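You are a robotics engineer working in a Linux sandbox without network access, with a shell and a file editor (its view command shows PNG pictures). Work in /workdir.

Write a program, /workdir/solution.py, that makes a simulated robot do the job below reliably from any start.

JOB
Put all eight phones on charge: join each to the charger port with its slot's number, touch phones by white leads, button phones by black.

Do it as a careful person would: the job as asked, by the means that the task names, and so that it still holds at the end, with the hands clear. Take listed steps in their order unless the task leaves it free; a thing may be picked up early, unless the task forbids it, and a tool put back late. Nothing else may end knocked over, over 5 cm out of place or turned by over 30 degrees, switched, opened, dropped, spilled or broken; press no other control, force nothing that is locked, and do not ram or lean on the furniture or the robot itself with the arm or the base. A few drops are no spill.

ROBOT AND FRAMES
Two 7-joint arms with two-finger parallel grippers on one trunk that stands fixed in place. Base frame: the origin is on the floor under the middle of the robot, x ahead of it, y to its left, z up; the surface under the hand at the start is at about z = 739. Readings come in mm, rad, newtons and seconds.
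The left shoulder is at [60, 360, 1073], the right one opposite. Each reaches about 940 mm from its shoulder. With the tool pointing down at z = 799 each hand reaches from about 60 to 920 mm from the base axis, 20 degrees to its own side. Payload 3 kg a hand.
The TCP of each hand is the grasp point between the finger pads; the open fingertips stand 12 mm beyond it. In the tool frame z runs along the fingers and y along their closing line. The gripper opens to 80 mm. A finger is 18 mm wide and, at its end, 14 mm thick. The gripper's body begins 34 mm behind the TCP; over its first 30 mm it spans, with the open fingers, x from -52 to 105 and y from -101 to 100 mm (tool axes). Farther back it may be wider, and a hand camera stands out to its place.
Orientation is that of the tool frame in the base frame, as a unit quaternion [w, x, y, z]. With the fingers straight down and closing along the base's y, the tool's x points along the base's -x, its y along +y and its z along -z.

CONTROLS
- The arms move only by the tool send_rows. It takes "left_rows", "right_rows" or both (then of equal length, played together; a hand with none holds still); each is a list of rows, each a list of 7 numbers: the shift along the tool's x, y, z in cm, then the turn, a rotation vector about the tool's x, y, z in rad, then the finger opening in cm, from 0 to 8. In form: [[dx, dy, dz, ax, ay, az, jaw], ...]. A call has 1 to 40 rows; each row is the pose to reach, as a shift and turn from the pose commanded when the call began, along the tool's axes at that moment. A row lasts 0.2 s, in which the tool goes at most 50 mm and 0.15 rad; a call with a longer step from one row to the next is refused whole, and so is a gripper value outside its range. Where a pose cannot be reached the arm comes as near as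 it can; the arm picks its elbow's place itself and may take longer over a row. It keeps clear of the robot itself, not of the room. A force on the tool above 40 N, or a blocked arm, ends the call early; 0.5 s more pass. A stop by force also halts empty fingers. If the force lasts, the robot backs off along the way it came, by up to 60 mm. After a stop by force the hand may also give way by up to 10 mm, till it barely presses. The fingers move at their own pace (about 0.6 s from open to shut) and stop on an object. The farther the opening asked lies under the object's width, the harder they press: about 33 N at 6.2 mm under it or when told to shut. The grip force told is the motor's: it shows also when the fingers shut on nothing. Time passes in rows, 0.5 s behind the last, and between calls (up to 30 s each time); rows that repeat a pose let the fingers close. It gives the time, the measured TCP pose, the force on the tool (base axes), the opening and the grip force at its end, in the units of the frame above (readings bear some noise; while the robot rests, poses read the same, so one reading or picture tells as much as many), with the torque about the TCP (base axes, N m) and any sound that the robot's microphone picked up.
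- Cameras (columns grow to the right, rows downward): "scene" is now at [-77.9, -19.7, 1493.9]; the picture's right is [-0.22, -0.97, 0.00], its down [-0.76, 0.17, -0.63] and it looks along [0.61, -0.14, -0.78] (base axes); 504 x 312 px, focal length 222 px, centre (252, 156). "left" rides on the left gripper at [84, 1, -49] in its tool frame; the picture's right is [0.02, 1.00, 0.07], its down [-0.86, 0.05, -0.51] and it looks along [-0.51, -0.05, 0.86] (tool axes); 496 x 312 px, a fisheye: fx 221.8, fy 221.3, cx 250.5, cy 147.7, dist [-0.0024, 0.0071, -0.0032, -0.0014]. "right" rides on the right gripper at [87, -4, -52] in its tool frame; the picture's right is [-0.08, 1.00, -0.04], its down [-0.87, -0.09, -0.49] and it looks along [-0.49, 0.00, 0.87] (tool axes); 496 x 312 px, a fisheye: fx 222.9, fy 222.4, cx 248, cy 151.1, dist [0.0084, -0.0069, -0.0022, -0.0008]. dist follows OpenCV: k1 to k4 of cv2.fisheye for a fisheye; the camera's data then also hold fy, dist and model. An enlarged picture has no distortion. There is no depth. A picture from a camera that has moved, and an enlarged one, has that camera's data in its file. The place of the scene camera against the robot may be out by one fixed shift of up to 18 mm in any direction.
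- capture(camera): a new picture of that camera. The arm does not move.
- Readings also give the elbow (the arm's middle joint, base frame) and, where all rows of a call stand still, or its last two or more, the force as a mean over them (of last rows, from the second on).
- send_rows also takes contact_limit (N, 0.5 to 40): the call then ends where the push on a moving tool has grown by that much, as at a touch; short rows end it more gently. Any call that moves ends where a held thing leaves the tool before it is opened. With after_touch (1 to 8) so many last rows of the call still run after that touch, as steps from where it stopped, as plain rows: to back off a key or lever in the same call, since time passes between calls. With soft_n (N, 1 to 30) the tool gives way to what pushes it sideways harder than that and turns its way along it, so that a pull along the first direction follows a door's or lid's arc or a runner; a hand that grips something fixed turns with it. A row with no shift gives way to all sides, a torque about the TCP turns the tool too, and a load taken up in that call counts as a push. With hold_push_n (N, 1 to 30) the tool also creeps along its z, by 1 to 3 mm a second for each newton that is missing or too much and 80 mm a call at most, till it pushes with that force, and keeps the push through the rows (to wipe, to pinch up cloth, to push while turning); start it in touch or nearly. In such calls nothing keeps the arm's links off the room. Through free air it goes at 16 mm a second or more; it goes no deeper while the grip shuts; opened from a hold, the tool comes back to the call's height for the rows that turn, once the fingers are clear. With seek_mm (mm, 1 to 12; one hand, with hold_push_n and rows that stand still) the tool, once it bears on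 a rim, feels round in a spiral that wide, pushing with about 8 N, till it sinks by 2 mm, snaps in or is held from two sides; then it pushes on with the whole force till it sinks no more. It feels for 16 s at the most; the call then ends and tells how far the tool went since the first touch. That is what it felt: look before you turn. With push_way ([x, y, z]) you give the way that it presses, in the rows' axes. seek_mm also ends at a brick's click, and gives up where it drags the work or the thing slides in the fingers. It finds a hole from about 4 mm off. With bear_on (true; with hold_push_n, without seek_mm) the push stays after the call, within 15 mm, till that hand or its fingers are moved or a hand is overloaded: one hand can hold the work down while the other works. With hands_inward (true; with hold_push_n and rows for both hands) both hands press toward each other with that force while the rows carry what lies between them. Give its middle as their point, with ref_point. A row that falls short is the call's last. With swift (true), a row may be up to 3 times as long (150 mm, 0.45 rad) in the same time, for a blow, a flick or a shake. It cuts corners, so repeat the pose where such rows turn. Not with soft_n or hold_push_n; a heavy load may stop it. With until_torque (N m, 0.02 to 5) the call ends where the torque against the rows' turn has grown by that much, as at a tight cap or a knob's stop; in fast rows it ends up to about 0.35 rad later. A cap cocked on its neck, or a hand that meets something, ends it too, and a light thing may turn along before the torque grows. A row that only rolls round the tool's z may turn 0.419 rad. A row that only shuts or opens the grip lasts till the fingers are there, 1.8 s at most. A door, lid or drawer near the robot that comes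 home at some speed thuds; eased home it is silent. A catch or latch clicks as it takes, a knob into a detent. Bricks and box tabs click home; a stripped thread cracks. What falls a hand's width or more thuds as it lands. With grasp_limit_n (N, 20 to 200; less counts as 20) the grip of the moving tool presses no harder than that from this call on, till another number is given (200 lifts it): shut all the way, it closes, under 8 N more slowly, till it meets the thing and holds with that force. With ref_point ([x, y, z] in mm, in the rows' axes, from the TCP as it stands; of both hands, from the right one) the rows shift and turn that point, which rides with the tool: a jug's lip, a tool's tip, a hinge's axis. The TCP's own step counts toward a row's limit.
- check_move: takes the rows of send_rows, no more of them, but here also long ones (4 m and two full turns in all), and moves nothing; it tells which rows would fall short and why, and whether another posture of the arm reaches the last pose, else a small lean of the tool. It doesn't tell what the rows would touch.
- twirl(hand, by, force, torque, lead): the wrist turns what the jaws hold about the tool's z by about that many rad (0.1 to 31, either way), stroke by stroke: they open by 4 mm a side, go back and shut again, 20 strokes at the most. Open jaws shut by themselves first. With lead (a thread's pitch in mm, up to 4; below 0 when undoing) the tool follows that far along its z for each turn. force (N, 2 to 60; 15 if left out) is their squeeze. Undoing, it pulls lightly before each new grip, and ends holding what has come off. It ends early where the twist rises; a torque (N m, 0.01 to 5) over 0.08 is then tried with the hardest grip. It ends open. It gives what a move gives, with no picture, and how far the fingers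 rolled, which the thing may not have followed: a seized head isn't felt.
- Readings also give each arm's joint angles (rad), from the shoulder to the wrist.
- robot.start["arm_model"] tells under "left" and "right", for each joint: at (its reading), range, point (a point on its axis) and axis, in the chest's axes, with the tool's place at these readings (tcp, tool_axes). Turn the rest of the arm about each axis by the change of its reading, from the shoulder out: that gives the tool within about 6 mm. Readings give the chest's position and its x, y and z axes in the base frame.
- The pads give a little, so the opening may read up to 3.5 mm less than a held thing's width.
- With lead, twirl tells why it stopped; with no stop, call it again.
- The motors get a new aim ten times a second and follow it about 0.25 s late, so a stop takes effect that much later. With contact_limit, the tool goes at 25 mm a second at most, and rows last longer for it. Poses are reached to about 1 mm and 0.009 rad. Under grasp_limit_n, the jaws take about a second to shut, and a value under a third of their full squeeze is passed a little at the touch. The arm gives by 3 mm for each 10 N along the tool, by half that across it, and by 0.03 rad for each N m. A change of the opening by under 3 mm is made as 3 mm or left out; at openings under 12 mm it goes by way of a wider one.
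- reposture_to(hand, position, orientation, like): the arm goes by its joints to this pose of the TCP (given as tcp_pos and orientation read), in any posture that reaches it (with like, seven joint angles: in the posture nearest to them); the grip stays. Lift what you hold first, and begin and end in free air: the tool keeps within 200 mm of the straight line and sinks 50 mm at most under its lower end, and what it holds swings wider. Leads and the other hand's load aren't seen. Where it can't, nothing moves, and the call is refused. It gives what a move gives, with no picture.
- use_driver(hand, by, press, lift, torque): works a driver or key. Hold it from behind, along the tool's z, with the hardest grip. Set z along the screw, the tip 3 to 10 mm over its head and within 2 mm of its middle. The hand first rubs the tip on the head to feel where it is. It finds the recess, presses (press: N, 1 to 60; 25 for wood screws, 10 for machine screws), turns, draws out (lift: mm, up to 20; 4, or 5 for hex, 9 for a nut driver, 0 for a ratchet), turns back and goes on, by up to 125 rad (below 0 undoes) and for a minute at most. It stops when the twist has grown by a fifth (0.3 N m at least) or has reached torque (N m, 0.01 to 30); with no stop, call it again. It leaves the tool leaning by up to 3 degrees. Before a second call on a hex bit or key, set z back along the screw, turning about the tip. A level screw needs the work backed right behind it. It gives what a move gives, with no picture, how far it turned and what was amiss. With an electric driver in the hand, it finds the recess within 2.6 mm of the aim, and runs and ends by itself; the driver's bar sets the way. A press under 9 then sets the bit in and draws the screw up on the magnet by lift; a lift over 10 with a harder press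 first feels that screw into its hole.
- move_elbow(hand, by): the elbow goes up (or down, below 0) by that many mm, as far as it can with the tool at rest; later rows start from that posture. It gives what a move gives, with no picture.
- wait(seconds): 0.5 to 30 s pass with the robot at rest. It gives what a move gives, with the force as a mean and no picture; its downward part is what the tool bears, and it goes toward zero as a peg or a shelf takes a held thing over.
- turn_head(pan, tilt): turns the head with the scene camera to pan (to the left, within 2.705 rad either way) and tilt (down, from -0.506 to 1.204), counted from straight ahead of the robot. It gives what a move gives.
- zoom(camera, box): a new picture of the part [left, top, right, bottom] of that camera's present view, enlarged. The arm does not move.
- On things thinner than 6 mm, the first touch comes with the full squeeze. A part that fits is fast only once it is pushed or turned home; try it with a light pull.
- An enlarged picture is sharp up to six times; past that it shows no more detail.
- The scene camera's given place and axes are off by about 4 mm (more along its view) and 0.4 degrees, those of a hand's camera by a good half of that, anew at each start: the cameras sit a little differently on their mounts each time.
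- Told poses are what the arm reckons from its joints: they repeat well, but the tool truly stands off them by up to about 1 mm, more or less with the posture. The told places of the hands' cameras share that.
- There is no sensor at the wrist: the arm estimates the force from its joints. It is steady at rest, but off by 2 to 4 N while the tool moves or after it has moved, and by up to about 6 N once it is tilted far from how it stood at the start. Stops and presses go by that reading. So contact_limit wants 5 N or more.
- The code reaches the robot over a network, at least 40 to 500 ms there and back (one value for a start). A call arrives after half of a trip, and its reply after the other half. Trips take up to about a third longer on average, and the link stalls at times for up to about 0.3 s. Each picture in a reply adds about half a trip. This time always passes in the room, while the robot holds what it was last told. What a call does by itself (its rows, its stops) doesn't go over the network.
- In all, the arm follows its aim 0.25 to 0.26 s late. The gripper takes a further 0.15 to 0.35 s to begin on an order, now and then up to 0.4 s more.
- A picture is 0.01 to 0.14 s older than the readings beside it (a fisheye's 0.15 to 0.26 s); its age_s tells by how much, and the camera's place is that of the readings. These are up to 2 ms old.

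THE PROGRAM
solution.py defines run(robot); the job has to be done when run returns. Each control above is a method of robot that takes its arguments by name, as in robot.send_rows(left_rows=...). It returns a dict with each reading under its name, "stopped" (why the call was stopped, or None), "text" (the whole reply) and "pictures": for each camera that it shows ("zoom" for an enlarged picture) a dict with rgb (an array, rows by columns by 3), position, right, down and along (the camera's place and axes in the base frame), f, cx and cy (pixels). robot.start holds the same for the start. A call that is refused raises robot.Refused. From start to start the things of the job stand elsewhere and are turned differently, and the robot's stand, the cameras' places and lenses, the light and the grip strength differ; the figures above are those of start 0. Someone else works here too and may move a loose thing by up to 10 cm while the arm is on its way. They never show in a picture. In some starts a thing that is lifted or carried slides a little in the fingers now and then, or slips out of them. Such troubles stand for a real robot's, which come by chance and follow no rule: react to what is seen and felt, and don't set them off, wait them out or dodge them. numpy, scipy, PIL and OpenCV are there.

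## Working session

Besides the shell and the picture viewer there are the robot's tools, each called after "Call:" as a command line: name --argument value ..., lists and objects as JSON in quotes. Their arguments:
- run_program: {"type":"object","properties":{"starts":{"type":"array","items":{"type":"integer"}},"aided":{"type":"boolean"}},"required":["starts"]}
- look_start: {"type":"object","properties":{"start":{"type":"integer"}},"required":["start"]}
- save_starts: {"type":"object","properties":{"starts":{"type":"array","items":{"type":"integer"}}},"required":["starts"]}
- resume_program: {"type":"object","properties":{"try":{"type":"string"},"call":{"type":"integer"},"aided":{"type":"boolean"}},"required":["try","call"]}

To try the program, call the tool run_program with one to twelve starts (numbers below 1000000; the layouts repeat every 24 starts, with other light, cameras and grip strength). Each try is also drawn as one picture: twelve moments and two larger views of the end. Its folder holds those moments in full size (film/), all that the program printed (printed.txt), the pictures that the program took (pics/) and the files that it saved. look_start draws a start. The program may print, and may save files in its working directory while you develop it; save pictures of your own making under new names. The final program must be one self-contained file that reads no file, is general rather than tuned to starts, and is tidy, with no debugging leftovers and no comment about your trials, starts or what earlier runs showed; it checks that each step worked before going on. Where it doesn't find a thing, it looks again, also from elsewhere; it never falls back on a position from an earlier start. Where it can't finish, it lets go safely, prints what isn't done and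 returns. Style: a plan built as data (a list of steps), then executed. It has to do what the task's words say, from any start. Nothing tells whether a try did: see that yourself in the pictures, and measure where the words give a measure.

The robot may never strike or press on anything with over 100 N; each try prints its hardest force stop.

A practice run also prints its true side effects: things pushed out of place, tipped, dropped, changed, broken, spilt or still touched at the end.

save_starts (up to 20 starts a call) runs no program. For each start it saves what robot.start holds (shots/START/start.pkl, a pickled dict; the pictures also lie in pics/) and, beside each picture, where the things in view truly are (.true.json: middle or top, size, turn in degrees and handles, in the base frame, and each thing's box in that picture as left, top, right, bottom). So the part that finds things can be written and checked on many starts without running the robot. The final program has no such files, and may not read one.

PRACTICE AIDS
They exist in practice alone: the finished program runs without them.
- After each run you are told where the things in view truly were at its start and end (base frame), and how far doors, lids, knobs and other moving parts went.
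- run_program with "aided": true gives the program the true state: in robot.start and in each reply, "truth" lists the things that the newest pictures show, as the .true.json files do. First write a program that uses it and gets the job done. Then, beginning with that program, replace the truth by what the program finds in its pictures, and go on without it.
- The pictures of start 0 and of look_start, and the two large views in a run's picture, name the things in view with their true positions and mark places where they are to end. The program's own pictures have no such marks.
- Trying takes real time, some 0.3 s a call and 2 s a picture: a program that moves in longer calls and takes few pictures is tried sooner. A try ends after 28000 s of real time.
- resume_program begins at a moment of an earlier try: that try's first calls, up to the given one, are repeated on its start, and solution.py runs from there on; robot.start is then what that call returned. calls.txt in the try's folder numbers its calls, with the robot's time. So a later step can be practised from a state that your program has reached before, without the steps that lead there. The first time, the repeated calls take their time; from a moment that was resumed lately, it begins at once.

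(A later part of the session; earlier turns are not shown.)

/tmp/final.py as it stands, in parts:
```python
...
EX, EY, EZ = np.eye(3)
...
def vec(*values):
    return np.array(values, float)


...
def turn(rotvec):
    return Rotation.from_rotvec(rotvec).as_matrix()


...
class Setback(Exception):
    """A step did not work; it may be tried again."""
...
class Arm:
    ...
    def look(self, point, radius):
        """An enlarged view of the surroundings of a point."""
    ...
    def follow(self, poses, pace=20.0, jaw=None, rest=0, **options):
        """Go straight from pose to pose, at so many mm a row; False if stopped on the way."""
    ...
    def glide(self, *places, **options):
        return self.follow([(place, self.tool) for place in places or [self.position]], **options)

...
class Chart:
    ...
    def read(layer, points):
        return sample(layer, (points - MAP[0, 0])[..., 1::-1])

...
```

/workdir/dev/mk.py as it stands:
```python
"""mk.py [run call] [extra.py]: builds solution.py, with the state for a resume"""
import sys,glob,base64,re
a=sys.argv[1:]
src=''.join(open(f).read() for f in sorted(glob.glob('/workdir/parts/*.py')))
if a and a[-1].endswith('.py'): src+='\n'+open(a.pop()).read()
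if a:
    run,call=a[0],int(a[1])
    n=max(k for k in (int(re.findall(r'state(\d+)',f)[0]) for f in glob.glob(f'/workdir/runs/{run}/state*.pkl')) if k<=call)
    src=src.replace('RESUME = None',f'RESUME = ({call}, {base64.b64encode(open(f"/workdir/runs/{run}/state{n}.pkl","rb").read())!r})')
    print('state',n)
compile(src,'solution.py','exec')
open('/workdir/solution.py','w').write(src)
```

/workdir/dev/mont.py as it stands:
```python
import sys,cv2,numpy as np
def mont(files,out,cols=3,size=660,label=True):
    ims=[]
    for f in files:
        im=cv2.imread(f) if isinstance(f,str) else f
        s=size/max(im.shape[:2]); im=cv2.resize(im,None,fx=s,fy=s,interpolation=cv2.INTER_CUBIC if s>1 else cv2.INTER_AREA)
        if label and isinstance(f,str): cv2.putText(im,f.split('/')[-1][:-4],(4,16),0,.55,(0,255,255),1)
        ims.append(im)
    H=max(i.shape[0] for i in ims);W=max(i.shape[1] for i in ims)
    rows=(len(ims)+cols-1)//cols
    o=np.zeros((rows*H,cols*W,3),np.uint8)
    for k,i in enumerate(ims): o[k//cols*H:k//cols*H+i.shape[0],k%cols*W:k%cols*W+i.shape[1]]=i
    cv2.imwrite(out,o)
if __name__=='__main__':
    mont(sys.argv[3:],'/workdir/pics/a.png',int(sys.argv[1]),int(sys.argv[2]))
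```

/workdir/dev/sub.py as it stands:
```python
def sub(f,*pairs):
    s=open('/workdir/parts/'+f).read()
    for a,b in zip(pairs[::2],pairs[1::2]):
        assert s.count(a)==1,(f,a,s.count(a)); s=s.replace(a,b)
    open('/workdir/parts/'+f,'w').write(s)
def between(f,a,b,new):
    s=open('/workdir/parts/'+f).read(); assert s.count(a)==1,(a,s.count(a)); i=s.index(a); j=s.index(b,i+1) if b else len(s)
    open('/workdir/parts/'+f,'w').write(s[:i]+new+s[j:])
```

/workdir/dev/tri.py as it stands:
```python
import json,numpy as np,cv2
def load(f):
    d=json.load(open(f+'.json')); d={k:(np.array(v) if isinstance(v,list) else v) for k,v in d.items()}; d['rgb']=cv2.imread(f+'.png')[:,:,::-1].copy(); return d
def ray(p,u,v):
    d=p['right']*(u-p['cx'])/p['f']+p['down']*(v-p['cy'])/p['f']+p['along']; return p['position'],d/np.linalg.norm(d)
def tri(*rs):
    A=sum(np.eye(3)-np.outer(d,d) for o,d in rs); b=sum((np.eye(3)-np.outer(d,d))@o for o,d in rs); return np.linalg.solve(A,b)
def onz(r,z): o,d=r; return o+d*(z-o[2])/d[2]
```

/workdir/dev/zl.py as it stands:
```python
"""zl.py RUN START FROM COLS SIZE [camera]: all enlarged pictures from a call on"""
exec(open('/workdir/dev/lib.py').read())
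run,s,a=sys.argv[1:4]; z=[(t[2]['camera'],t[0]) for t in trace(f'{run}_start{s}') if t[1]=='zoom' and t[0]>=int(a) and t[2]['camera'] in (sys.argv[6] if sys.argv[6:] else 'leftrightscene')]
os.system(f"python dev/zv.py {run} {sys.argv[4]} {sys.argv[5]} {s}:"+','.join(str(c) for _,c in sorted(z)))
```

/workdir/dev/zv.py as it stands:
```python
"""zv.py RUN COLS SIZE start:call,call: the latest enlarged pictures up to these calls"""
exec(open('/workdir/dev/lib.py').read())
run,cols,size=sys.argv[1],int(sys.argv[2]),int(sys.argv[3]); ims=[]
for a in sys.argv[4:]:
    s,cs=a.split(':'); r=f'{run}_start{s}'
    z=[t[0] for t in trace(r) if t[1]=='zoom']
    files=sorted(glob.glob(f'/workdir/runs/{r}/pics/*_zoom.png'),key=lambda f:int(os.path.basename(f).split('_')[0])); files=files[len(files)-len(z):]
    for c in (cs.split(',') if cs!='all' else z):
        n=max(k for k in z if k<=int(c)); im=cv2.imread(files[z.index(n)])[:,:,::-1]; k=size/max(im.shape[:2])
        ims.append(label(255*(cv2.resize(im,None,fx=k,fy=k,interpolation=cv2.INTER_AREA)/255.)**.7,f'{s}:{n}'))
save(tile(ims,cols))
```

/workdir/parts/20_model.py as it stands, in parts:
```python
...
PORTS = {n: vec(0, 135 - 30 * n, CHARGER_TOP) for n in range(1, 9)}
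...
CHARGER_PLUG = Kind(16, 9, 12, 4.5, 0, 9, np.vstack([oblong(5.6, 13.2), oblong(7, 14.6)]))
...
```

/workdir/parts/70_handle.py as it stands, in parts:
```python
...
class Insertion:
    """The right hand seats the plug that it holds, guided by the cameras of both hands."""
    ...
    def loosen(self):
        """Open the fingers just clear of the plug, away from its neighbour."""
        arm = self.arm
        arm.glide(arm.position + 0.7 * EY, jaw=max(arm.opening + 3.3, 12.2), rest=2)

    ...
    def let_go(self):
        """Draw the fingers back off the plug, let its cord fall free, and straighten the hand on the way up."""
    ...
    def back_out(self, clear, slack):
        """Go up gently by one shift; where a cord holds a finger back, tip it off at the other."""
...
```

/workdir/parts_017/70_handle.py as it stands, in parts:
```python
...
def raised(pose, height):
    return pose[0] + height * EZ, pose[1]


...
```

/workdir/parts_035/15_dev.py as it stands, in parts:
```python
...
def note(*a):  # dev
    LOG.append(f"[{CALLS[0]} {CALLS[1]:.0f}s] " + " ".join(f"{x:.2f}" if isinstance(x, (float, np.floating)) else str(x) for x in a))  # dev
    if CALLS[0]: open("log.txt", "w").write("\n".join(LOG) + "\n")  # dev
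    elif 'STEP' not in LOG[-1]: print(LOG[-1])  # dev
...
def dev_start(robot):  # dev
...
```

View /workdir/pics/a.png

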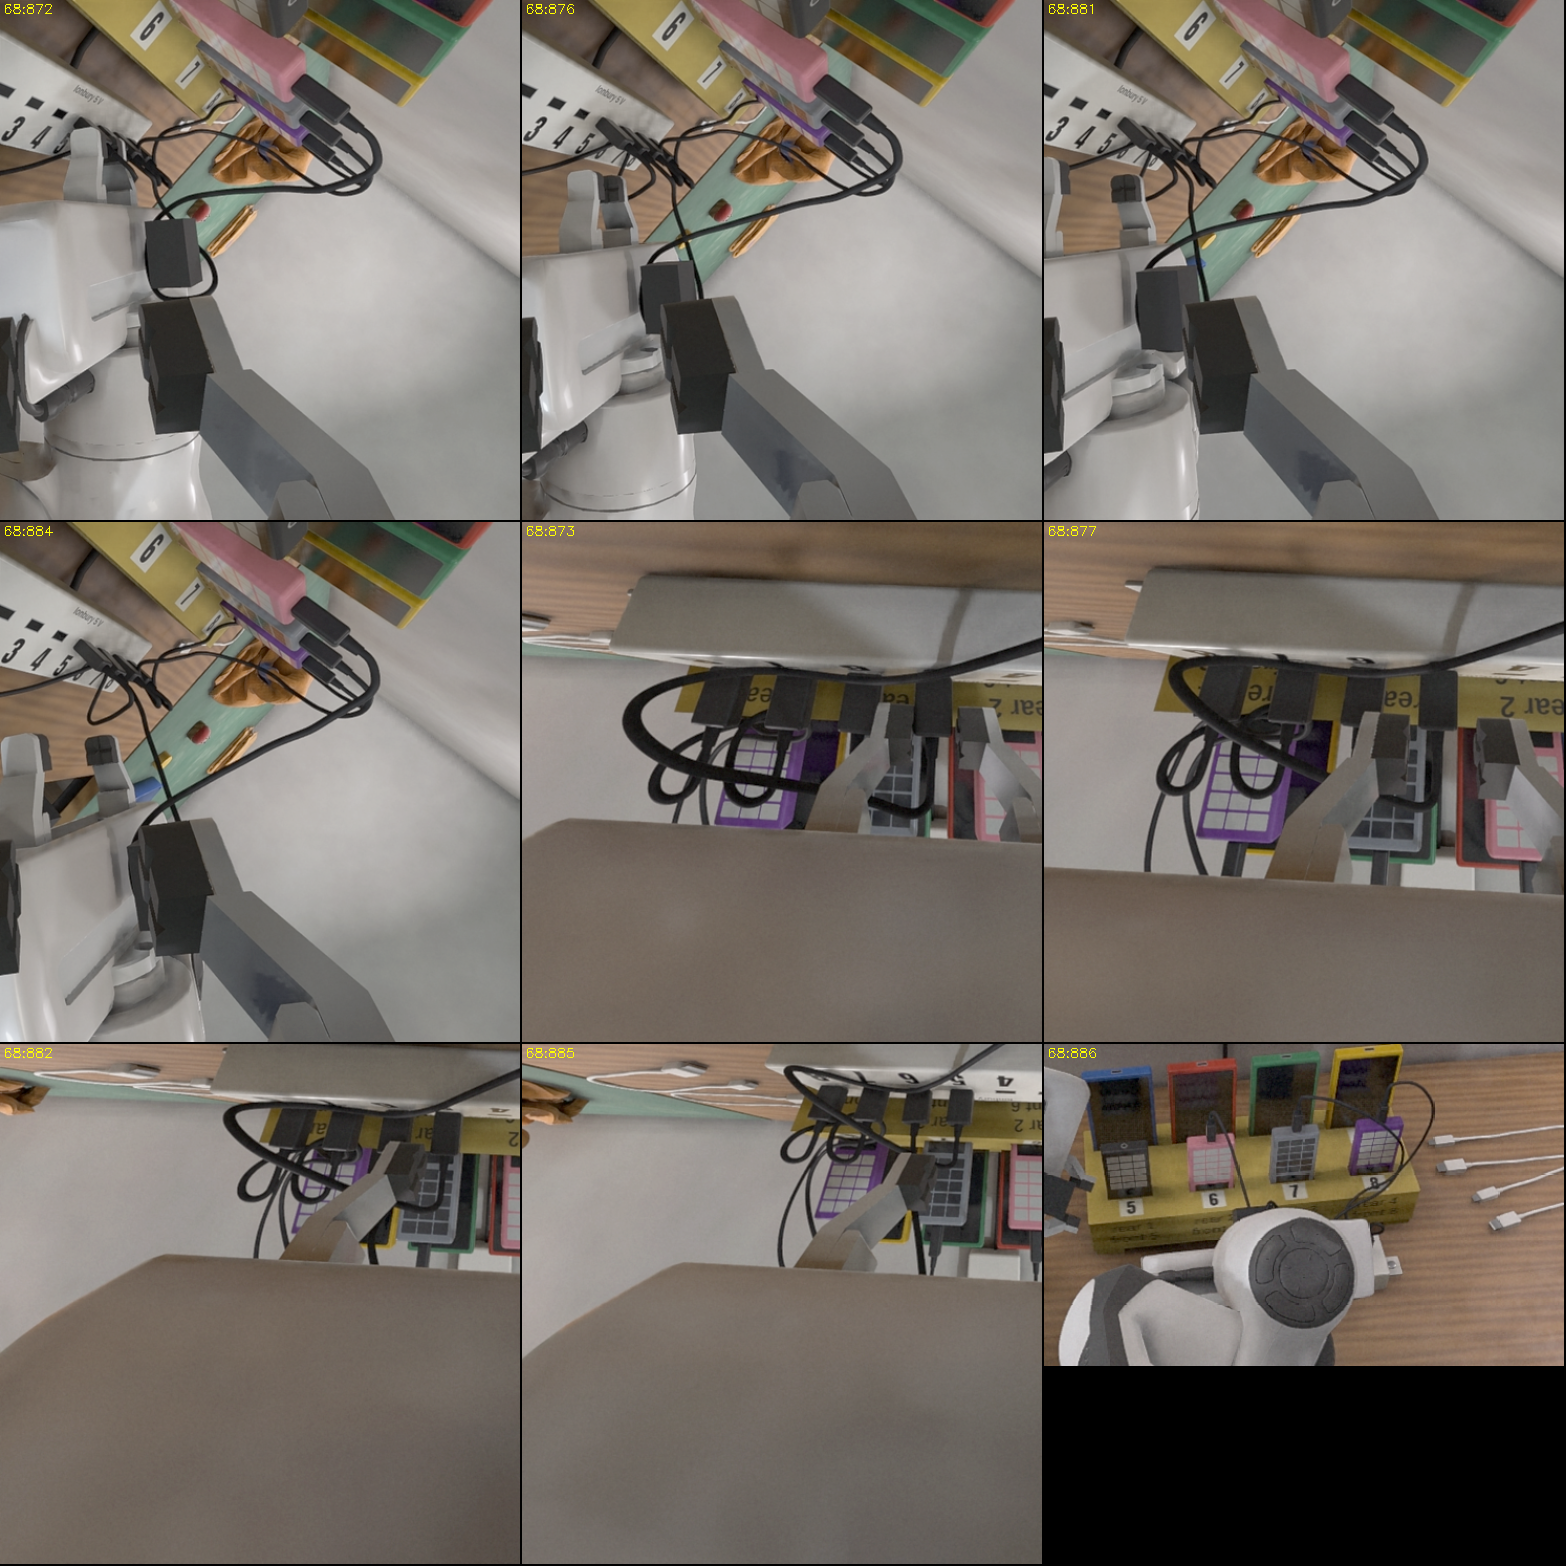

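```bash
cd /workdir && cat > dev/x_hook.py <<'EOF'
def run(robot):
    robot, job, first = dev_start(robot)
    job.index = first
    L, R = job.arms
    def shots():
        L.look(vec(-10, -30, 130), 110)
    R.jaw = 0
    ins = Insertion(R, CHARGER_PLUG, PORTS[5])
    L.glide(L.position + vec(0, 30, 40), jaw=80)
    ins.loosen()
    R.glide(R.position + vec(-30, 0, 6), pace=8)
    for jaw in (38, 59, 80):
        R.glide(R.position + 12 * EY, jaw=jaw, rest=1)
    position, tool = R.position, R.tool
    way = [(position + shift, turn(EY * angle) @ tool) for shift, angle in (((-12, 4, 45), 0.1), ((-26, 10, 128), 0.4))]
    R.follow(way, pace=6, contact_limit=7)
    note("at", R.position, bool(R.reply["stopped"]))
    shots()
    for shift, angle in (((0, -15, 0), 0.3), ((-15, -15, 0), 1.0), ((-50, -15, 20), 1.0), ((-90, -15, 45), 1.0), ((-120, -15, 80), 1.0), ((-100, 30, 180), 0.8)):
        ok = R.follow([(position + shift, turn(EY * angle) @ tool)], pace=6, contact_limit=9)
        note("at", R.position, ok, R.force, R.joints)
        shots()
EOF
python dev/mk.py 035_start68 870 dev/x_hook.py
```

```text
state 739
```

Call:
resume_program --try "035_start68" --call 870

```text
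start 68: the program ran to its end; ended at 1354 s after 21 calls; force stops 0; side effects: ch lead7 is still touched; picture: runs/039_start68/film.png
truly, at the start (base frame, mm): charging lead middle [427.0, 264.0, 739.0]; charger plug middle [441.0, 156.0, 741.0], turned -161.0 degrees; phone plug middle [481.0, 166.0, 740.0], turned -160.0 degrees; charging lead middle [544.0, 240.0, 738.0]; charger plug middle [548.0, 129.0, 741.0], turned -167.0 degrees; phone plug middle [589.0, 140.0, 740.0], turned -167.0 degrees; charging lead middle [509.0, -492.0, 738.0]; charger plug middle [460.0, -393.0, 741.0], turned 16.0 degrees; phone plug middle [500.0, -382.0, 740.0], turned 16.0 degrees; charging lead middle [572.0, -463.0, 738.0]; charger plug middle [546.0, -356.0, 741.0], turned 3.0 degrees; phone plug middle [588.0, -355.0, 740.0], turned 3.0 degrees; charging lead middle [275.0, 90.0, 738.0]; charger plug middle [279.0, -21.0, 741.0], turned -167.0 degrees; phone plug middle [320.0, -14.0, 741.0], turned -167.0 degrees; charging lead middle [374.0, 211.0, 738.0]
truly, at the end (base frame, mm): charging lead middle [422.0, 262.0, 738.0]; charger plug middle [440.0, 155.0, 741.0], turned -157.0 degrees; phone plug middle [481.0, 166.0, 740.0], turned -160.0 degrees; charger plug middle [548.0, 129.0, 741.0], turned -167.0 degrees; charging lead middle [509.0, -492.0, 738.0]; charger plug middle [460.0, -393.0, 741.0], turned 16.0 degrees; phone plug middle [500.0, -382.0, 740.0], turned 16.0 degrees; charging lead middle [572.0, -463.0, 738.0]; charging lead middle [479.0, -251.0, 832.0]; charger plug middle [417.0, -216.0, 778.0], turned -89.0 degrees; phone plug middle [510.0, -240.0, 872.0], turned -178.0 degrees; charging lead middle [464.0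, -210.0, 842.0]; charger plug middle [416.0, -185.0, 778.0], turned -89.0 degrees; phone plug middle [507.0, -151.0, 872.0], turned 92.0 degrees; charging lead middle [378.0, -133.0, 775.0]; charger plug middle [415.0, -125.0, 778.0], turned -88.0 degrees
```

```bash
cd /workdir; python dev/zl.py 039 68 872 4 400; cat runs/039_start68/log.txt | cut -c1-150
```

```text
[878 1341s] at [-41.37  23.93  87.23] True
[880 1343s] at [-35.52   7.81  61.83] True [-1.47  1.33  0.9 ] [-0.94 -0.87  2.12  2.59  1.83  0.3  -0.45]
[882 1346s] at [-50.52   7.81  61.83] True [-1.97  1.44  2.1 ] [-1.23 -0.7   1.99  2.48  1.07  0.98 -0.15]
[884 1348s] at [-85.52   7.81  81.83] True [0.82 1.18 2.  ] [-1.04 -0.62  1.87  2.58  1.04  0.95 -0.08]
[886 1351s] at [-113.33    6.97   99.43] False [ 5.29 -0.31 -0.2 ] [-0.86 -0.56  1.73  2.65  1.    0.95 -0.01]
[888 1353s] at [-118.04    6.16  105.73] False [ 9.09 -0.78 -1.9 ] [-0.81 -0.54  1.68  2.67  0.98  0.96  0.  ]
[890 1354s] at [-118.13    6.86  106.73] False [ 6.87 -1.64 -3.2 ] [-0.81 -0.54  1.67  2.67  0.98  0.96  0.01]
```

View /workdir/pics/a.png

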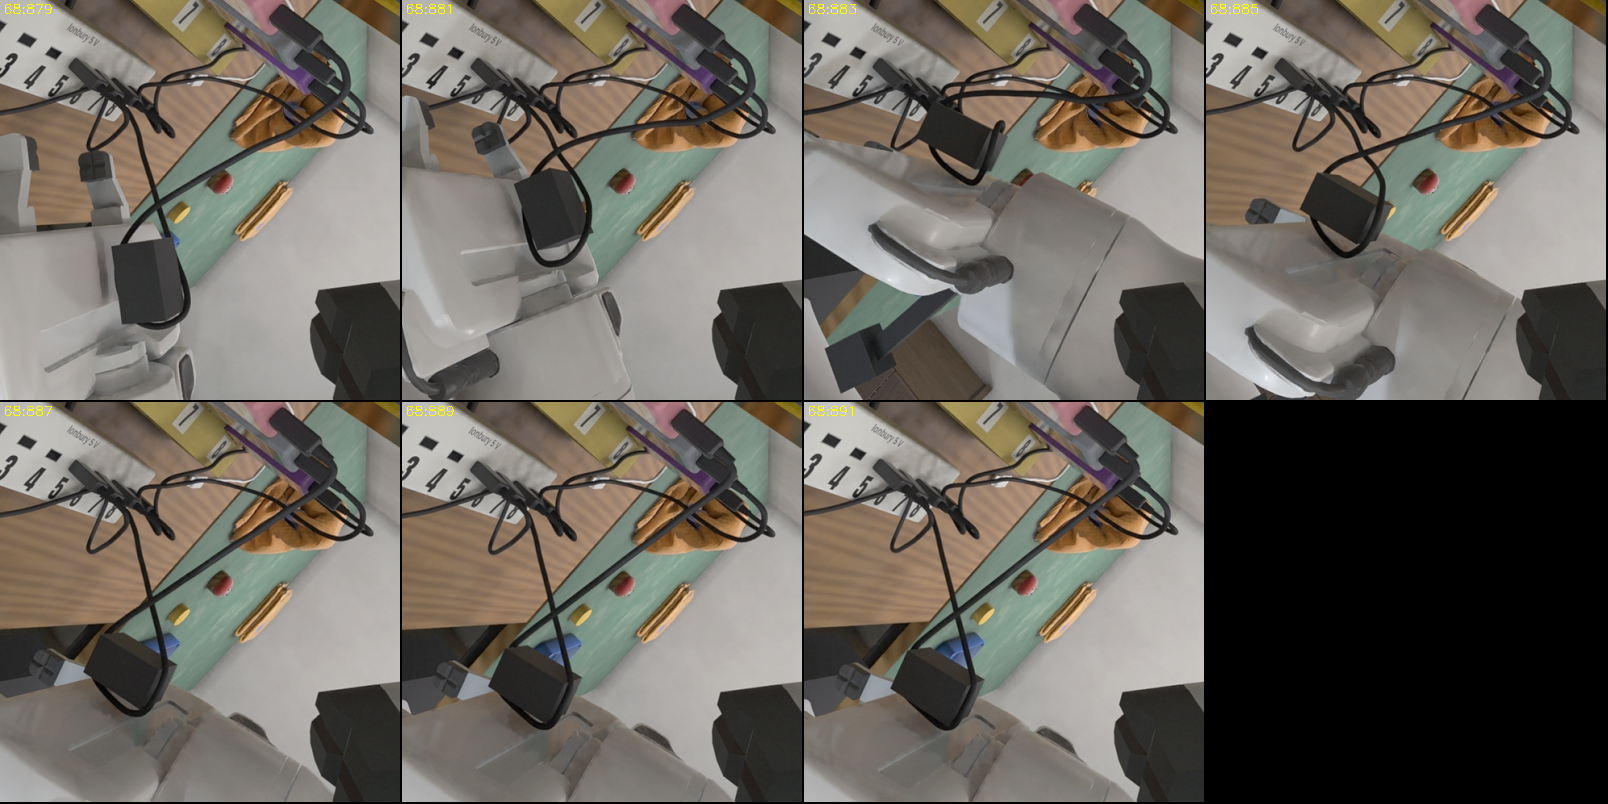

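```bash
cd /workdir && python - <<'EOF'
s=open('dev/x_hook.py').read()
i=s.index('    for shift, angle in (((0, -15, 0)')
s=s[:i]+'''    for shift, angle, yaw in MOVES:
        ok = R.follow([(position + shift, turn(EZ * yaw) @ turn(EY * angle) @ tool)], pace=6, contact_limit=9, jaw=12)
        note("at", R.position, ok, R.force, R.joints)
        L.look(R.position + vec(10, -30, 50), 110)
'''
s=s.replace("vec(0, 30, 40), jaw=80","vec(0, 200, 120), jaw=80")
open('dev/x_hook0.py','w').write(s)
EOF
cat > dev/hk.sh <<'EOF'
cd /workdir; (cat dev/x_hook0.py; echo "MOVES = $1") > dev/x_hook.py; python dev/mk.py 035_start68 870 dev/x_hook.py
EOF
bash dev/hk.sh "[((0,0,0),0.5,0),((0,50,0),0.5,0),((0,100,0),0.5,0),((0,140,0),0.5,0),((0,170,0),0.5,0),((-30,-30,10),0.5,0),((-30,-100,10),0.5,0),((-30,-160,10),0.5,0),((-30,-220,10),0.5,0),((-30,-280,10),0.5,0)]"
```

```text
state 739
```

Call:
resume_program --try "035_start68" --call 870

```text
start 68: the program ran to its end; ended at 1380 s after 30 calls; force stops 0; side effects: none; picture: runs/040_start68/film.png
truly, at the start (base frame, mm): charging lead middle [427.0, 264.0, 739.0]; charger plug middle [441.0, 156.0, 741.0], turned -161.0 degrees; phone plug middle [481.0, 166.0, 740.0], turned -160.0 degrees; charging lead middle [544.0, 240.0, 738.0]; charger plug middle [548.0, 129.0, 741.0], turned -167.0 degrees; phone plug middle [589.0, 140.0, 740.0], turned -167.0 degrees; charging lead middle [509.0, -492.0, 738.0]; charger plug middle [460.0, -393.0, 741.0], turned 16.0 degrees; phone plug middle [500.0, -382.0, 740.0], turned 16.0 degrees; charging lead middle [572.0, -463.0, 738.0]; charger plug middle [546.0, -356.0, 741.0], turned 3.0 degrees; phone plug middle [588.0, -355.0, 740.0],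 turned 3.0 degrees; charging lead middle [275.0, 90.0, 738.0]; charger plug middle [279.0, -21.0, 741.0], turned -167.0 degrees; phone plug middle [320.0, -14.0, 741.0], turned -167.0 degrees; charging lead middle [374.0, 211.0, 738.0]
truly, at the end (base frame, mm): charging lead middle [422.0, 262.0, 738.0]; charger plug middle [440.0, 155.0, 741.0], turned -157.0 degrees; phone plug middle [481.0, 166.0, 740.0], turned -160.0 degrees; charging lead middle [544.0, 240.0, 738.0]; charger plug middle [548.0, 129.0, 741.0], turned -167.0 degrees; charging lead middle [509.0, -492.0, 738.0]; charger plug middle [460.0, -393.0, 741.0], turned 16.0 degrees; phone plug middle [500.0, -382.0, 740.0], turned 16.0 degrees; charging lead middle [572.0, -463.0, 738.0]; charger plug middle [546.0, -356.0, 741.0], turned 3.0 degrees; phone plug middle [588.0, -355.0, 740.0], turned 3.0 degrees; charging lead middle [479.0, -251.0, 832.0]; charger plug middle [417.0, -216.0, 778.0], turned -89.0 degrees; phone plug middle [510.0, -240.0, 872.0], turned -178.0 degrees; charging lead middle [464.0, -210.0, 842.0]; charger plug middle [416.0, -185.0, 778.0], turned -89.0 degrees
```

```bash
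cd /workdir; python dev/zl.py 040 68 872 4 380; cat runs/040_start68/log.txt | cut -c1-150
```

```text
[872 1335s] SHORT clock: 1334.7
left_tcp_pos: [405.7, 254.7, 1006.5]
left_orientation: [0.359, 0.845, 0.393, -0.043]
left_contact_force: [1.7, -1.4, -1.5]
left_ft_torque: [-0.03, 0.09, -0.07]
left_grip_width: 79.5
left [-1.7   0.56  1.69  2.44 -2.85 -0.57  0.59]
[878 1344s] at [-40.48  23.41  84.43] True
[880 1346s] at [-35.52  22.81  61.83] True [-2.08  1.24  0.7 ] [-1.03 -0.75  2.08  2.58  1.45  0.44 -0.22]
[882 1348s] at [-35.52  72.81  61.83] True [-1.7  -0.07  0.1 ] [-1.01 -0.8   2.08  2.48  1.35  0.49 -0.06]
[884 1351s] at [-35.52 122.81  61.83] True [-0.79  0.32 -0.1 ] [-1.   -0.87  2.09  2.38  1.28  0.54  0.08]
[886 1354s] at [-35.52 162.81  61.83] True [-1.42 -1.17  0.3 ] [-1.01 -0.92  2.1   2.28  1.22  0.59  0.19]
[888 1356s] at [-35.52 192.81  61.83] True [-0.33 -1.49  0.6 ] [-1.02 -0.96  2.1   2.2   1.18  0.63  0.26]
[891 1366s] at [-65.52  -7.19  71.83] True [ 0.32  0.79 -1.1 ] [-0.92 -0.65  2.02  2.71  1.48  0.38 -0.26]
[893 1369s] at [-65.52 -77.19  71.83] True [-0.47  1.31  1.4 ] [-0.98 -0.59  1.98  2.81  1.65  0.35 -0.56]
[895 1373s] at [ -65.52 -137.19   71.83] True [-0.16  2.1  -0.3 ] [-1.03 -0.61  1.91  2.87  1.77  0.4  -0.81]
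[897 1376s] at [ -65.52 -197.19   71.83] True [-1.68  0.93  0.8 ] [-1.14 -0.65  1.84  2.92  1.85  0.48 -1.05]
[899 1380s] at [ -65.52 -257.19   71.83] True [-2.68  1.15 -0.4 ] [-1.3  -0.71  1.8   2.94  1.87  0.59 -1.26]
```

View /workdir/pics/a.png

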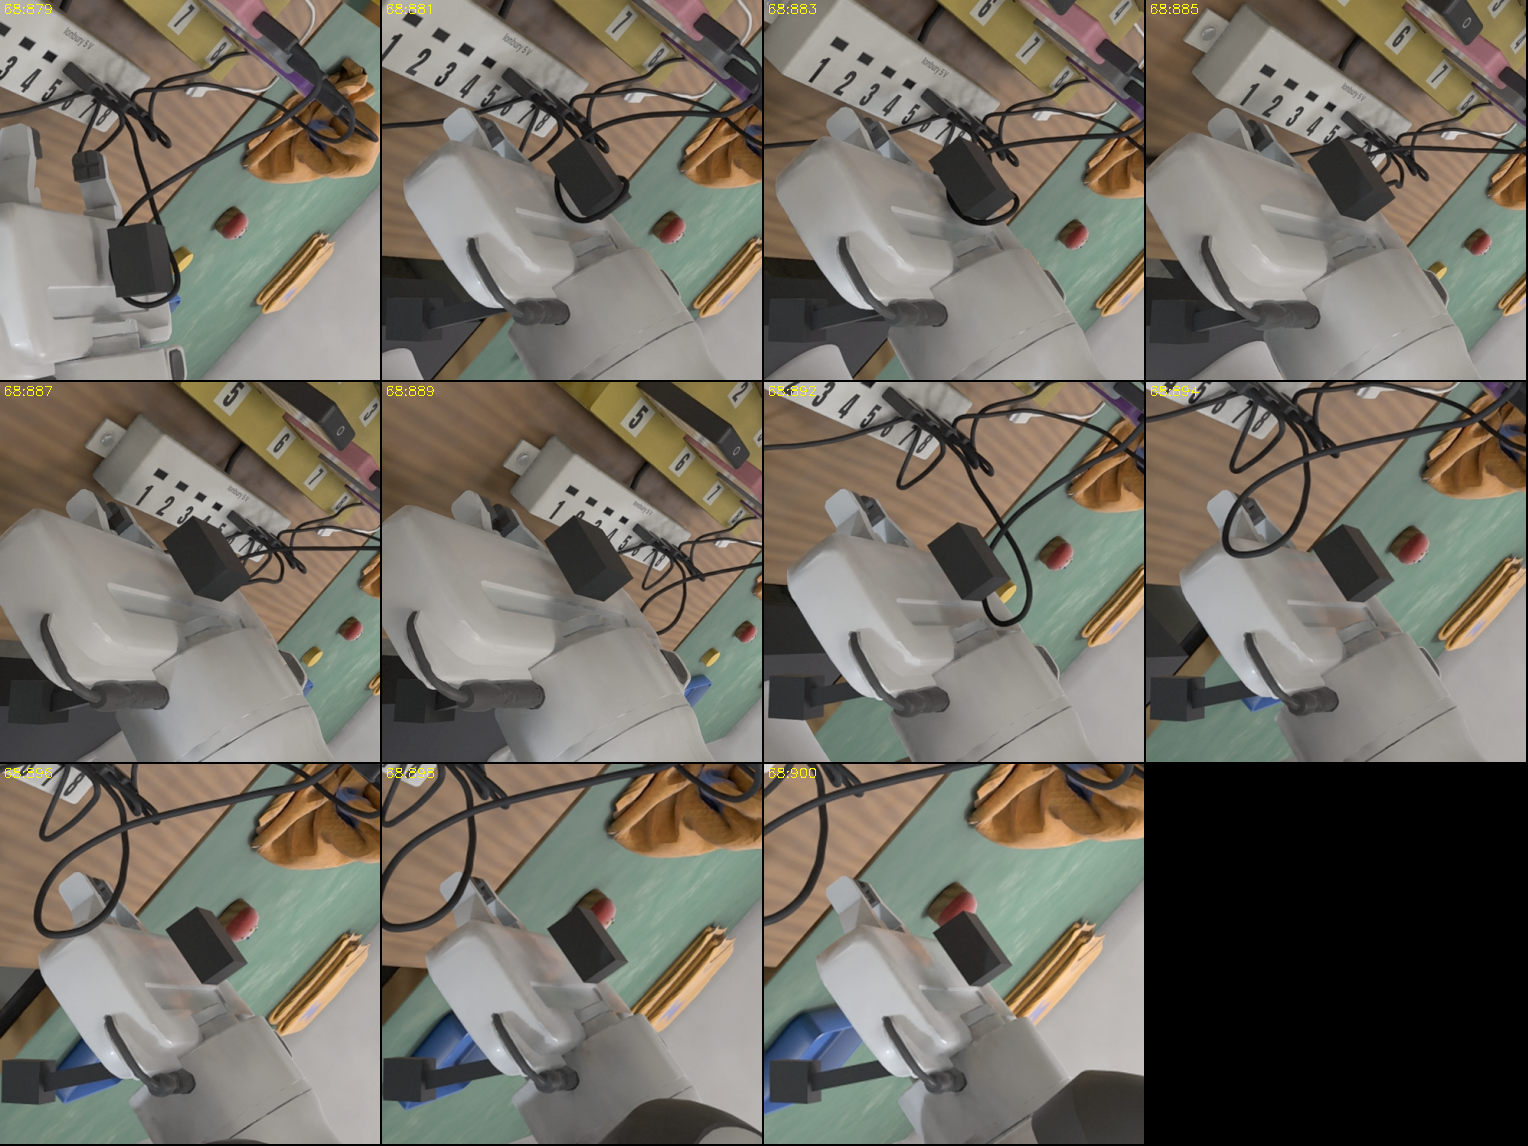

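```bash
cd /workdir && grep -h -c HOOKED runs/035_start*/log.txt | tr '\n' ' '; grep HOOKED runs/035_start*/log.txt | cut -c1-120; cat dev/sub.py; cat dev/t_hyp.py; cat dev/lib.py
```

```text
0 0 0 0 0 0 0 0 4 0 0 0 runs/035_start68/log.txt:[879 1350s] HOOKED [-41.98  23.64  88.43] [ 0.49 -0.31 -3.5 ]
runs/035_start68/log.txt:[881 1355s] HOOKED [  5.39   6.39 146.03] [-1.09  0.32 -1.7 ]
runs/035_start68/log.txt:[883 1359s] HOOKED [  3.96   5.32 145.93] [-2.36  2.05 -3.4 ]
runs/035_start68/log.txt:[885 1363s] HOOKED [  5.     6.9  147.43] [-1.01 -0.38 -2.3 ]
def sub(f,*pairs):
    s=open('/workdir/parts/'+f).read()
    for a,b in zip(pairs[::2],pairs[1::2]):
        assert s.count(a)==1,(f,a,s.count(a)); s=s.replace(a,b)
    open('/workdir/parts/'+f,'w').write(s)
def between(f,a,b,new):
    s=open('/workdir/parts/'+f).read(); assert s.count(a)==1,(a,s.count(a)); i=s.index(a); j=s.index(b,i+1) if b else len(s)
    open('/workdir/parts/'+f,'w').write(s[:i]+new+s[j:])
exec(open('/workdir/dev/lib.py').read())
import multiprocessing as mp
cv2.setNumThreads(1)
note=lambda *a:None
def cases(run):
    out=[]
    for f in sorted(glob.glob(f'/workdir/runs/{run}_start*/log.txt')):
        r=f.split('/')[-2]; L=open(f).read().split('\n'); tr=trace(r)
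        for i,l in enumerate(L):
            if '] watch' in l:
                ss=[]
                for x in [x for x in L[i:i+14] if ' fit ' in x][:4:2]:
                    c=int(x.split()[3])
                    rep=[t[3] for t in tr if t[0]<c and 'right_rows' in t[2]][-1]; fr=state(r,c)['arms']['right']['frame']
                    T=Rotation.from_quat(np.roll(rep['right_orientation'],-1)).as_matrix()
                    ss.append((c,((vec(*rep['right_tcp_pos'])-fr[0])@fr[1],fr[1].T@T)))
                out.append((r,ss,rep['right_grip_width']))
    return out
def views_of(case):
    r,ss,op=case; views=[]
    for c,hand in ss[::-1]:
        n,d=pk(r,'fit',c); own,side,w,found,pose,lim=d
        for v in own,side: v.place,v.axes=relative((v.place,v.axes),hand); views.append(v)
        if len(views)==2: last=relative(found,hand)
    return views,KINDS[w],last
def desc(pose):
    rel=relative(pose,IN_HAND); return np.degrees(np.arctan2(-rel[1][2,0],rel[1][0,0])),rel[0]-BODY/2*rel[1][:,0]+BODY/2*EX
def one(case):
    r,ss,op=case; res=[]; t0=time.time(); views,kind,last=views_of(case)
    for tilt in (0,0.3,-0.3,0.6,-0.6):
        pose=nested(IN_HAND,(BODY/2*(turn(EY*tilt)[:,0]-EX),turn(EY*tilt)))
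        pose,s1=fit_plug(views[::2],kind,pose,vec(11,3.5,0,0.84*(op>kind.width),0,0.1),vec(5,1,1,1,1,3)/100)
        pose,s=fit_plug(views,kind,pose,vec(3,0.3,12,0,0.2,0.01),vec(1,1,5,1,2,1)/100,views[1::2])
        res.append((s,*desc(pose),pose))
    return r,ss[0][0],kind.width,res,last,time.time()-t0
if __name__=='__main__':
    cs=cases('035'); pickle.dump(cs,open('/tmp/cases.pkl','wb'))
    with mp.Pool(2) as p: out=p.map(one,cs,4)
    pickle.dump(out,open('/tmp/hyp2.pkl','wb'))
import glob,sys,json,os,time,pickle
for _f in sorted(glob.glob('/workdir/parts/*.py')): exec(compile(open(_f).read(),_f,'exec'))
sys.path.insert(0,'/workdir/dev')
from tri import load
from mont import mont
np.set_printoptions(precision=2,suppress=True,linewidth=170)
def save(img,name='a'): cv2.imwrite(f'/workdir/pics/{name}.png',np.clip(img,0,255).astype(np.uint8)[:,:,::-1])
def tile(ims,cols):
    H=max(i.shape[0] for i in ims);W=max(i.shape[1] for i in ims);rows=-(-len(ims)//cols)
    o=np.zeros((rows*(H+2),cols*(W+2),3),np.float32)
    for k,i in enumerate(ims): o[k//cols*(H+2):k//cols*(H+2)+i.shape[0],k%cols*(W+2):k%cols*(W+2)+i.shape[1]]=i
    return o
def picof(run,call):
    calls=[l.split() for l in open(f'{run}/calls.txt')]
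    z=[int(c[0]) for c in calls if len(c)>3 and c[3]=='zoom']
    files=sorted(glob.glob(f'{run}/pics/*_zoom.png'),key=lambda f:int(os.path.basename(f).split('_')[0]))
    z=z[len(z)-len(files):]
    return load(files[z.index(call)][:-4])
def px(p,s=1): return (int(round((519-p[1])*s)),int(round((329-p[0])*s)))
def draw(chart,plugs=(),lines=(),layer=None):
    im=np.ascontiguousarray(np.clip((chart.image if layer is None else np.dstack([layer]*3))[::-1,::-1],0,255).astype(np.uint8))
    for l in lines:
        for p in l: cv2.circle(im,px(p),1,(0,255,255),-1)
    for p in plugs:
        c=(255,0,0) if p.kind is CHARGER_PLUG else (0,255,0)
        cv2.line(im,px(p.at(-24)),px(p.at(0)),c,1);cv2.circle(im,px(p.at(p.kind.pin)),2,c,-1)
        cv2.putText(im,f'{p.likeness:.2f}',px(p.place+vec(12,20,0)),0,.4,c,1)
    return im
def charts(s,r='012'):
    run=f'runs/{r}_start{s}';d=pickle.load(open(run+'/frames.pkl','rb'))
    return {n:Chart([View(picof(run,k),d[n][0],d[n][1]) for k in d[n][2]]) for n in d}
KINDS={16:CHARGER_PLUG,12:PHONE_PLUGS['white'],10:PHONE_PLUGS['black'],9.5:PHONE_PLUGS['black'],12.4:PHONE_PLUGS['white']}
def asview(d):
    v=View.__new__(View); v.__dict__.update(d); v.blurred={}; v.keen=d.get("keen",False); return v
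def overlay(v,edges,s=1,col=(0,255,0)):
    im=cv2.resize(np.ascontiguousarray(v.picture['rgb']),None,fx=s,fy=s,interpolation=cv2.INTER_CUBIC)
    for a,b in (v.pixels(edges)+.5)*s-.5: cv2.line(im,tuple(int(x*16) for x in a),tuple(int(x*16) for x in b),col,1,cv2.LINE_AA,4)
    return im
def fits(run):
    for f in sorted(glob.glob(run+'/fit*.pkl'),key=lambda f:int(f.split('fit')[-1][:-4])):
        d,w,pose=pickle.load(open(f,'rb'))[:3]; yield asview(d),KINDS[w],pose
class Mock:
    class Refused(Exception): pass
    def __init__(s,n):
        s.start=pickle.load(open(f'/workdir/shots/{n}/start.pkl','rb')); s.state=dict(s.start); s.n=0
        s.link={h:Linkage(s.start['arm_model'][h],vec(*s.start['chest position']),BASE) for h in ('left','right')}
    def put(s,h,q):
        p,T=[a[0] for a in s.link[h].forward(np.array(q)[None])[:2]]
        s.state=dict(s.state,**{h+'_joint angles':list(q),h+'_tcp_pos':p,h+'_orientation':np.roll(Rotation.from_matrix(T).as_quat(),1)},stopped=None,text=''); s.n+=1; return s.state
    def reposture_to(s,hand,position,orientation,like): return s.put(hand,like)
    def send_rows(s,**k):
        h='left' if 'left_rows' in k else 'right'; q=np.array(s.state[h+'_joint angles'])[None]; p,T=[a[0] for a in s.link[h].forward(q)[:2]]; ok=True
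        for r in np.array(k[h+'_rows']): q,g=s.link[h].inverse(q,p+T@r[:3]*10,T@turn(r[3:6]),5); ok&=g[0]
        r=s.put(h,q[0]); r['text']='' if ok else 'out of reach'; return r
def mock(n):
    r=Mock(n); L,R=Arm(r,'left'),Arm(r,'right'); L.other,R.other=R,L
    d=pickle.load(open(f'/workdir/runs/012_start{n}/frames.pkl','rb'))
    for a in (L,R): a.set_frame(d[a.name][0]); a.swing(PARKED)
    return L,R
def trace(run):
    out=[];f=open(f'/workdir/runs/{run}/trace.pkl','rb')
    while True:
        try: out.append(pickle.load(f))
        except EOFError: return out
def state(run,call):
    import re
    n=max(k for k in (int(re.findall(r'state(\d+)',f)[0]) for f in glob.glob(f'/workdir/runs/{run}/state*.pkl')) if k<=call)
    return pickle.load(open(f'/workdir/runs/{run}/state{n}.pkl','rb'))
def mock_at(run,call):
    st=state(run,call); r=Mock.__new__(Mock); r.start=st['start']
    for p in r.start['pictures'].values(): p['rgb']=np.zeros(p['rgb'],np.uint8)
    r.n=0; r.link={h:Linkage(r.start['arm_model'][h],vec(*r.start['chest position']),BASE) for h in ('left','right')}
    r.state=[t[3] for t in trace(run) if t[0]<=call and 'left_tcp_pos' in t[3]][-1]
    job=Job(r); job.__dict__.update(st['job'])
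    for a in job.arms: a.__dict__.update(st['arms'][a.name]); a.reply=r.state; a.set_frame(a.frame)
    return job
Mock.check_move=lambda s,**k: {'text':'all'}
KINDS[12.5]=PHONE_PLUGS['white']
def plug_over(v,kind,pose,s=1):
    e=plug_edges(kind,((v.place-pose[0])@pose[1])[None])[0]@pose[1].T+pose[0]; return overlay(v,e,s)
def oldfits(run):
    for f in sorted(glob.glob(f'/workdir/runs/{run}/fit*.pkl'),key=lambda f:int(f.split('fit')[-1][:-4])):
        d,w,found,pose,lim=pickle.load(open(f,'rb')); yield asview(d),KINDS[w],found,pose,lim
import re
def pk(run,name,call):
    n=max(k for k in (int(re.findall(name+r'(\d+)',f)[0]) for f in glob.glob(f'/workdir/runs/{run}/{name}*.pkl')) if k<=call)
    return n,[asview(t) if isinstance(t,dict) else t for t in pickle.load(open(f'/workdir/runs/{run}/{name}{n}.pkl','rb'))]
def crop(im,v,point,r,size=240,s=1,g=0.7):
    c=(v.pixels(point)+.5)*s-.5; k=size/(2*r*v.scale(point)*s)
    return 255*(cv2.warpAffine(im,np.array([[k,0,size/2-k*c[0]],[0,k,size/2-k*c[1]]]),(size,size),flags=cv2.INTER_LINEAR)/255.)**g
def label(im,t):
    im=np.ascontiguousarray(im.clip(0,255).astype(np.uint8)); cv2.putText(im,t,(3,13),0,.45,(255,255,0),1); return im
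def plug_over(v,kind,pose,s=1,whole=True):
    e=plug_edges(kind,((v.place-pose[0])@pose[1])[None],whole)[0]@pose[1].T+pose[0]; return overlay(v,e,s)
_Z={}
def zoomat(run,call):
    if run not in _Z:
        z=[t[0] for t in trace(run) if t[1]=='zoom']
        files=sorted(glob.glob(f'/workdir/runs/{run}/pics/*_zoom.png'),key=lambda f:int(os.path.basename(f).split('_')[0]))
        _Z[run]=dict(zip(z,files)),{t[0]:t[2]['camera'] for t in trace(run) if t[1]=='zoom'}
    p=load(_Z[run][0][call][:-4]); p['call']=call; a=state(run,call)['arms'][_Z[run][1][call]]
    return View(p,a['frame'],a['mount_error'])
def chartat(run,call): return Chart([zoomat(run,c) for c in range(call-4,call+1)])
```

```bash
cd /workdir && cat parts/40_view.py
```

```text
# ---------------------------------------------------------------- pictures

def sample(image, pixels):
    """The image's values between its pixels, for columns and rows (..., 2)."""
    flat = pixels.reshape(-1, 2).astype(np.float32)
    padded = np.resize(flat, (-(-len(flat) // 1024), 1024, 2))
    values = cv2.remap(image, padded, None, cv2.INTER_LINEAR, borderMode=cv2.BORDER_REPLICATE)
    return values.reshape(-1, *image.shape[2:])[:len(flat)].reshape(pixels.shape[:-1] + image.shape[2:])


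class View:
    """An undistorted picture whose camera is placed in a given frame."""

    def __init__(self, picture, frame, mount_error=np.zeros(6)):
        origin, axes = frame
        told = np.column_stack([picture["right"], picture["down"], picture["along"]])
        self.picture = picture
        self.axes = axes.T @ told @ turn(mount_error[3:])
        self.place = (picture["position"] + told @ mount_error[:3] - origin) @ axes
        self.focal = picture["f"]
        self.middle = vec(picture["cx"], picture["cy"]) - 0.5
        self.size = vec(*picture["rgb"].shape[1::-1])
        self.blurred = {}
        self.keen = False   # whether faint edges count nearly as much as strong ones

    def take_away(self, background):
        """Leave only what differs from an earlier view of the same box."""
        now, before = (np.sqrt(np.float32(view.picture["rgb"])) for view in (self, background))
        self.picture, self.blurred = {**self.picture, "rgb": (10 + now - before).clip(0) ** 2}, {}

    def pixels(self, points):
        seen = (points - self.place) @ self.axes
        return self.middle + self.focal * seen[..., :2] / np.maximum(seen[..., 2:], 1)

    def shows(self, points, border=1):
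        pixels = self.pixels(points)
        return ((pixels >= border) & (pixels <= self.size - 1 - border)).all(-1)

    def scale(self, point):
        """Pixels to a mm at a point."""
        return self.focal / np.linalg.norm(point - self.place)

    def at_pixels(self, pixels, blur):
        if blur not in self.blurred:
            self.blurred[blur] = cv2.GaussianBlur(self.picture["rgb"].astype(np.float32), (0, 0), blur)
        return sample(self.blurred[blur], pixels)

    def colours(self, points):
        return self.at_pixels(self.pixels(points), 0.7)

    def edge_fit(self, edges, width):
        """From 0 to 1: how plainly the colour changes within so many mm of each edge (n, m, 2, 3)."""
        blur = max(width, 0.2 * self.keen) * self.scale(edges.mean((0, 1, 2)))
        blur = 1.5 ** round(np.log(np.clip(blur, 1, 12)) / np.log(1.5))
        ends = self.pixels(edges)
        run = ends[..., 1:, :] - ends[..., :1, :]
        across = unit(run[..., ::-1] * (1, -1)) * blur
        along = ends[..., :1, :] + run * vec(0.125, 0.375, 0.625, 0.875)[:, None]
        sides = [np.sqrt(self.at_pixels(along + way * across, blur)) for way in (-1, 1)]
        step = np.linalg.norm((sides[0] - sides[1]).mean(-2), axis=-1)
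        return step ** 2 / (step ** 2 + 0.25) if self.keen else step / (step + 1.5)

    def nearest_steps(self, edges):
        """For each edge: the pixel near its middle where the colour steps, and the way across, by its worth."""
        ends = self.pixels(edges)
        run = ends[:, 1] - ends[:, 0]
        across, offsets = unit(run[:, ::-1] * (1, -1)), span(5, 0.25)
        along = ends[:, :1] + run[:, None] * np.linspace(0.05, 0.95, 16)[:, None]
        profiles = self.at_pixels(along[:, None] + offsets[:, None, None] * across[:, None, None], 0.7).mean(2)
        steps = np.linalg.norm(profiles[:, 8:] - profiles[:, :-8], axis=-1)
        peak = (steps - 0.6 * steps.max(1, keepdims=True)).clip(0) + 1e-9
        strength = np.ptp(steps, axis=1) * np.linalg.norm(run, axis=1).clip(0, 30) / 30
        worth = strength / np.hypot(strength, 20) * self.shows(edges.mean(1), 6)
        return ends.mean(1) + across * (peak @ offsets[4:-4] / peak.sum(1))[:, None], across * worth[:, None]


def fit_outline(views, outline, limits, reach, doubts=0.01):
    """The values within their limits whose outline lies best on the views' edges, and how well.

    outline maps a view and values (n, k) to edges (n, m, 2, 3); reach tells how many mm it may be off;
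    doubts tell how much worse each value counts at its limit.
    """
    random = np.random.default_rng(0)
    tries = random.uniform(-1, 1, ((1200 if views[0].keen else 500) * len(limits), len(limits)))
    for width in np.geomspace(max(reach / 12, 0.3), 0.04, 4 * len(limits)):
        scores = np.mean([view.edge_fit(outline(view, tries * limits), width).mean(1) for view in views], 0)
        best = tries[np.argsort(np.sum(doubts * tries ** 2, 1) - scores)[:20]]
        base, one, another = best[random.integers(20, size=(3, 250))]
        jitter = random.normal(0, width / reach, base.shape)
        tries = np.vstack([best, np.clip(base + 0.6 * (one - another) + jitter, -1, 1)])

    def misses(shares, steps):
        middles = [view.pixels(outline(view, shares[None] * limits)[0]).mean(1) for view in views]
        return np.concatenate([*(((middle - pixel) * across).sum(1)
                                 for middle, (pixel, across) in zip(middles, steps)), 0.5 * shares])

    shares = best[0]
    for _ in range(3):
        steps = [view.nearest_steps(outline(view, shares[None] * limits)[0]) for view in views]
        shares = least_squares(misses, shares, args=(steps,), bounds=(-1.5, 1.5), loss="cauchy", f_scale=0.5).x
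    return shares * limits, scores.max()


def charger_pattern(step):
    """The charger's top from above: white, with dark ports and numbers, on a darker bench."""
    x, y = np.moveaxis(grid(span(42, step), span(150, step)), -1, 0)
    off_port = np.where(np.abs(y) < 120, np.abs(y % 30 - 15), 99)
    pattern = np.where((np.abs(x + 3) < 27) & (np.abs(y) < 127), 1.0, 0.25)
    pattern[(np.abs(x) < 3) & (off_port < 6.5)] = 0.1
    pattern[(np.abs(x + 18) < 9) & (off_port < 4.5)] = 0.4
    return cv2.GaussianBlur(pattern.astype(np.float32), (0, 0), 0.8)


def match_charger(view, around, reach, yaws, rises, step):
    """Likeness, and the bench frame within the view's frame, of the best match."""
    pattern = charger_pattern(step)
    plane = grid(span(reach[0] + 42, step), span(reach[1] + 150, step), [CHARGER_TOP])[:, :, 0]
    best = (-1.0, None)
    for yaw in yaws:
        axes = turn(EZ * yaw)
        for rise in rises:
            points = plane @ axes.T + around + rise * EZ
            whiteness = view.colours(points).min(-1)
            likeness = cv2.matchTemplate(whiteness, pattern, cv2.TM_CCOEFF_NORMED)
            i, j = np.unravel_index(likeness.argmax(), likeness.shape)
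            top = points[i + pattern.shape[0] // 2, j + pattern.shape[1] // 2]
            if likeness[i, j] > best[0] and view.shows(top):
                best = (float(likeness[i, j]), (top - CHARGER_TOP * EZ, axes))
    return best
```

```bash
cd /workdir && python - <<'EOF'
exec(open('dev/sub.py').read())
between('70_handle.py','    def back_out(self','\n\ndef pull_out','''    def back_out(self, clear, slack):
        """Go up gently by one shift; where a cord holds the hand back, tip it off at the other, or slip out aside."""
        arm = self.arm
        position, tool = arm.position, arm.tool

        def pose(shift, straightened, yaw=0.0):
            return position + shift, turn(EZ * yaw) @ turn(EY * straightened) @ tool

        def passes(*way):
            return arm.follow([*way, pose(clear, 0.5)], pace=6, contact_limit=7) or not arm.reply["stopped"]

        if passes(pose((-12, 4, 45), 0.1), pose((-26, 10, 128), 0.4)):
            return
        for yaw in (0.3, -0.3, 0.5, -0.5):
            tipped, aside = pose(slack, 0, yaw), pose((-10, np.copysign(150, yaw), 0), 0.5)
            for loose, *way in ([tipped, raised(tipped, 130)], [pose(0, 0.5), aside, raised(aside, clear[2])]):
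                note("HOOKED", arm.position, arm.force)  # dev
                arm.follow([loose], pace=6, jaw=12, contact_limit=12)
                if passes(*way):
                    return
        raise Setback("a cord holds the hand back")
''')
EOF
cat > dev/x_hook.py <<'EOF'
def run(robot):
    robot, job, first = dev_start(robot)
    job.index = first
    L, R = job.arms
    R.jaw = 0
    ins = Insertion(R, CHARGER_PLUG, PORTS[5])
    ins.let_go()
    note("out", R.position)
    robot.zoom(camera="scene", box=[170, 80, 334, 200])
EOF
python dev/mk.py 035_start68 870 dev/x_hook.py
```

```text
state 739
```

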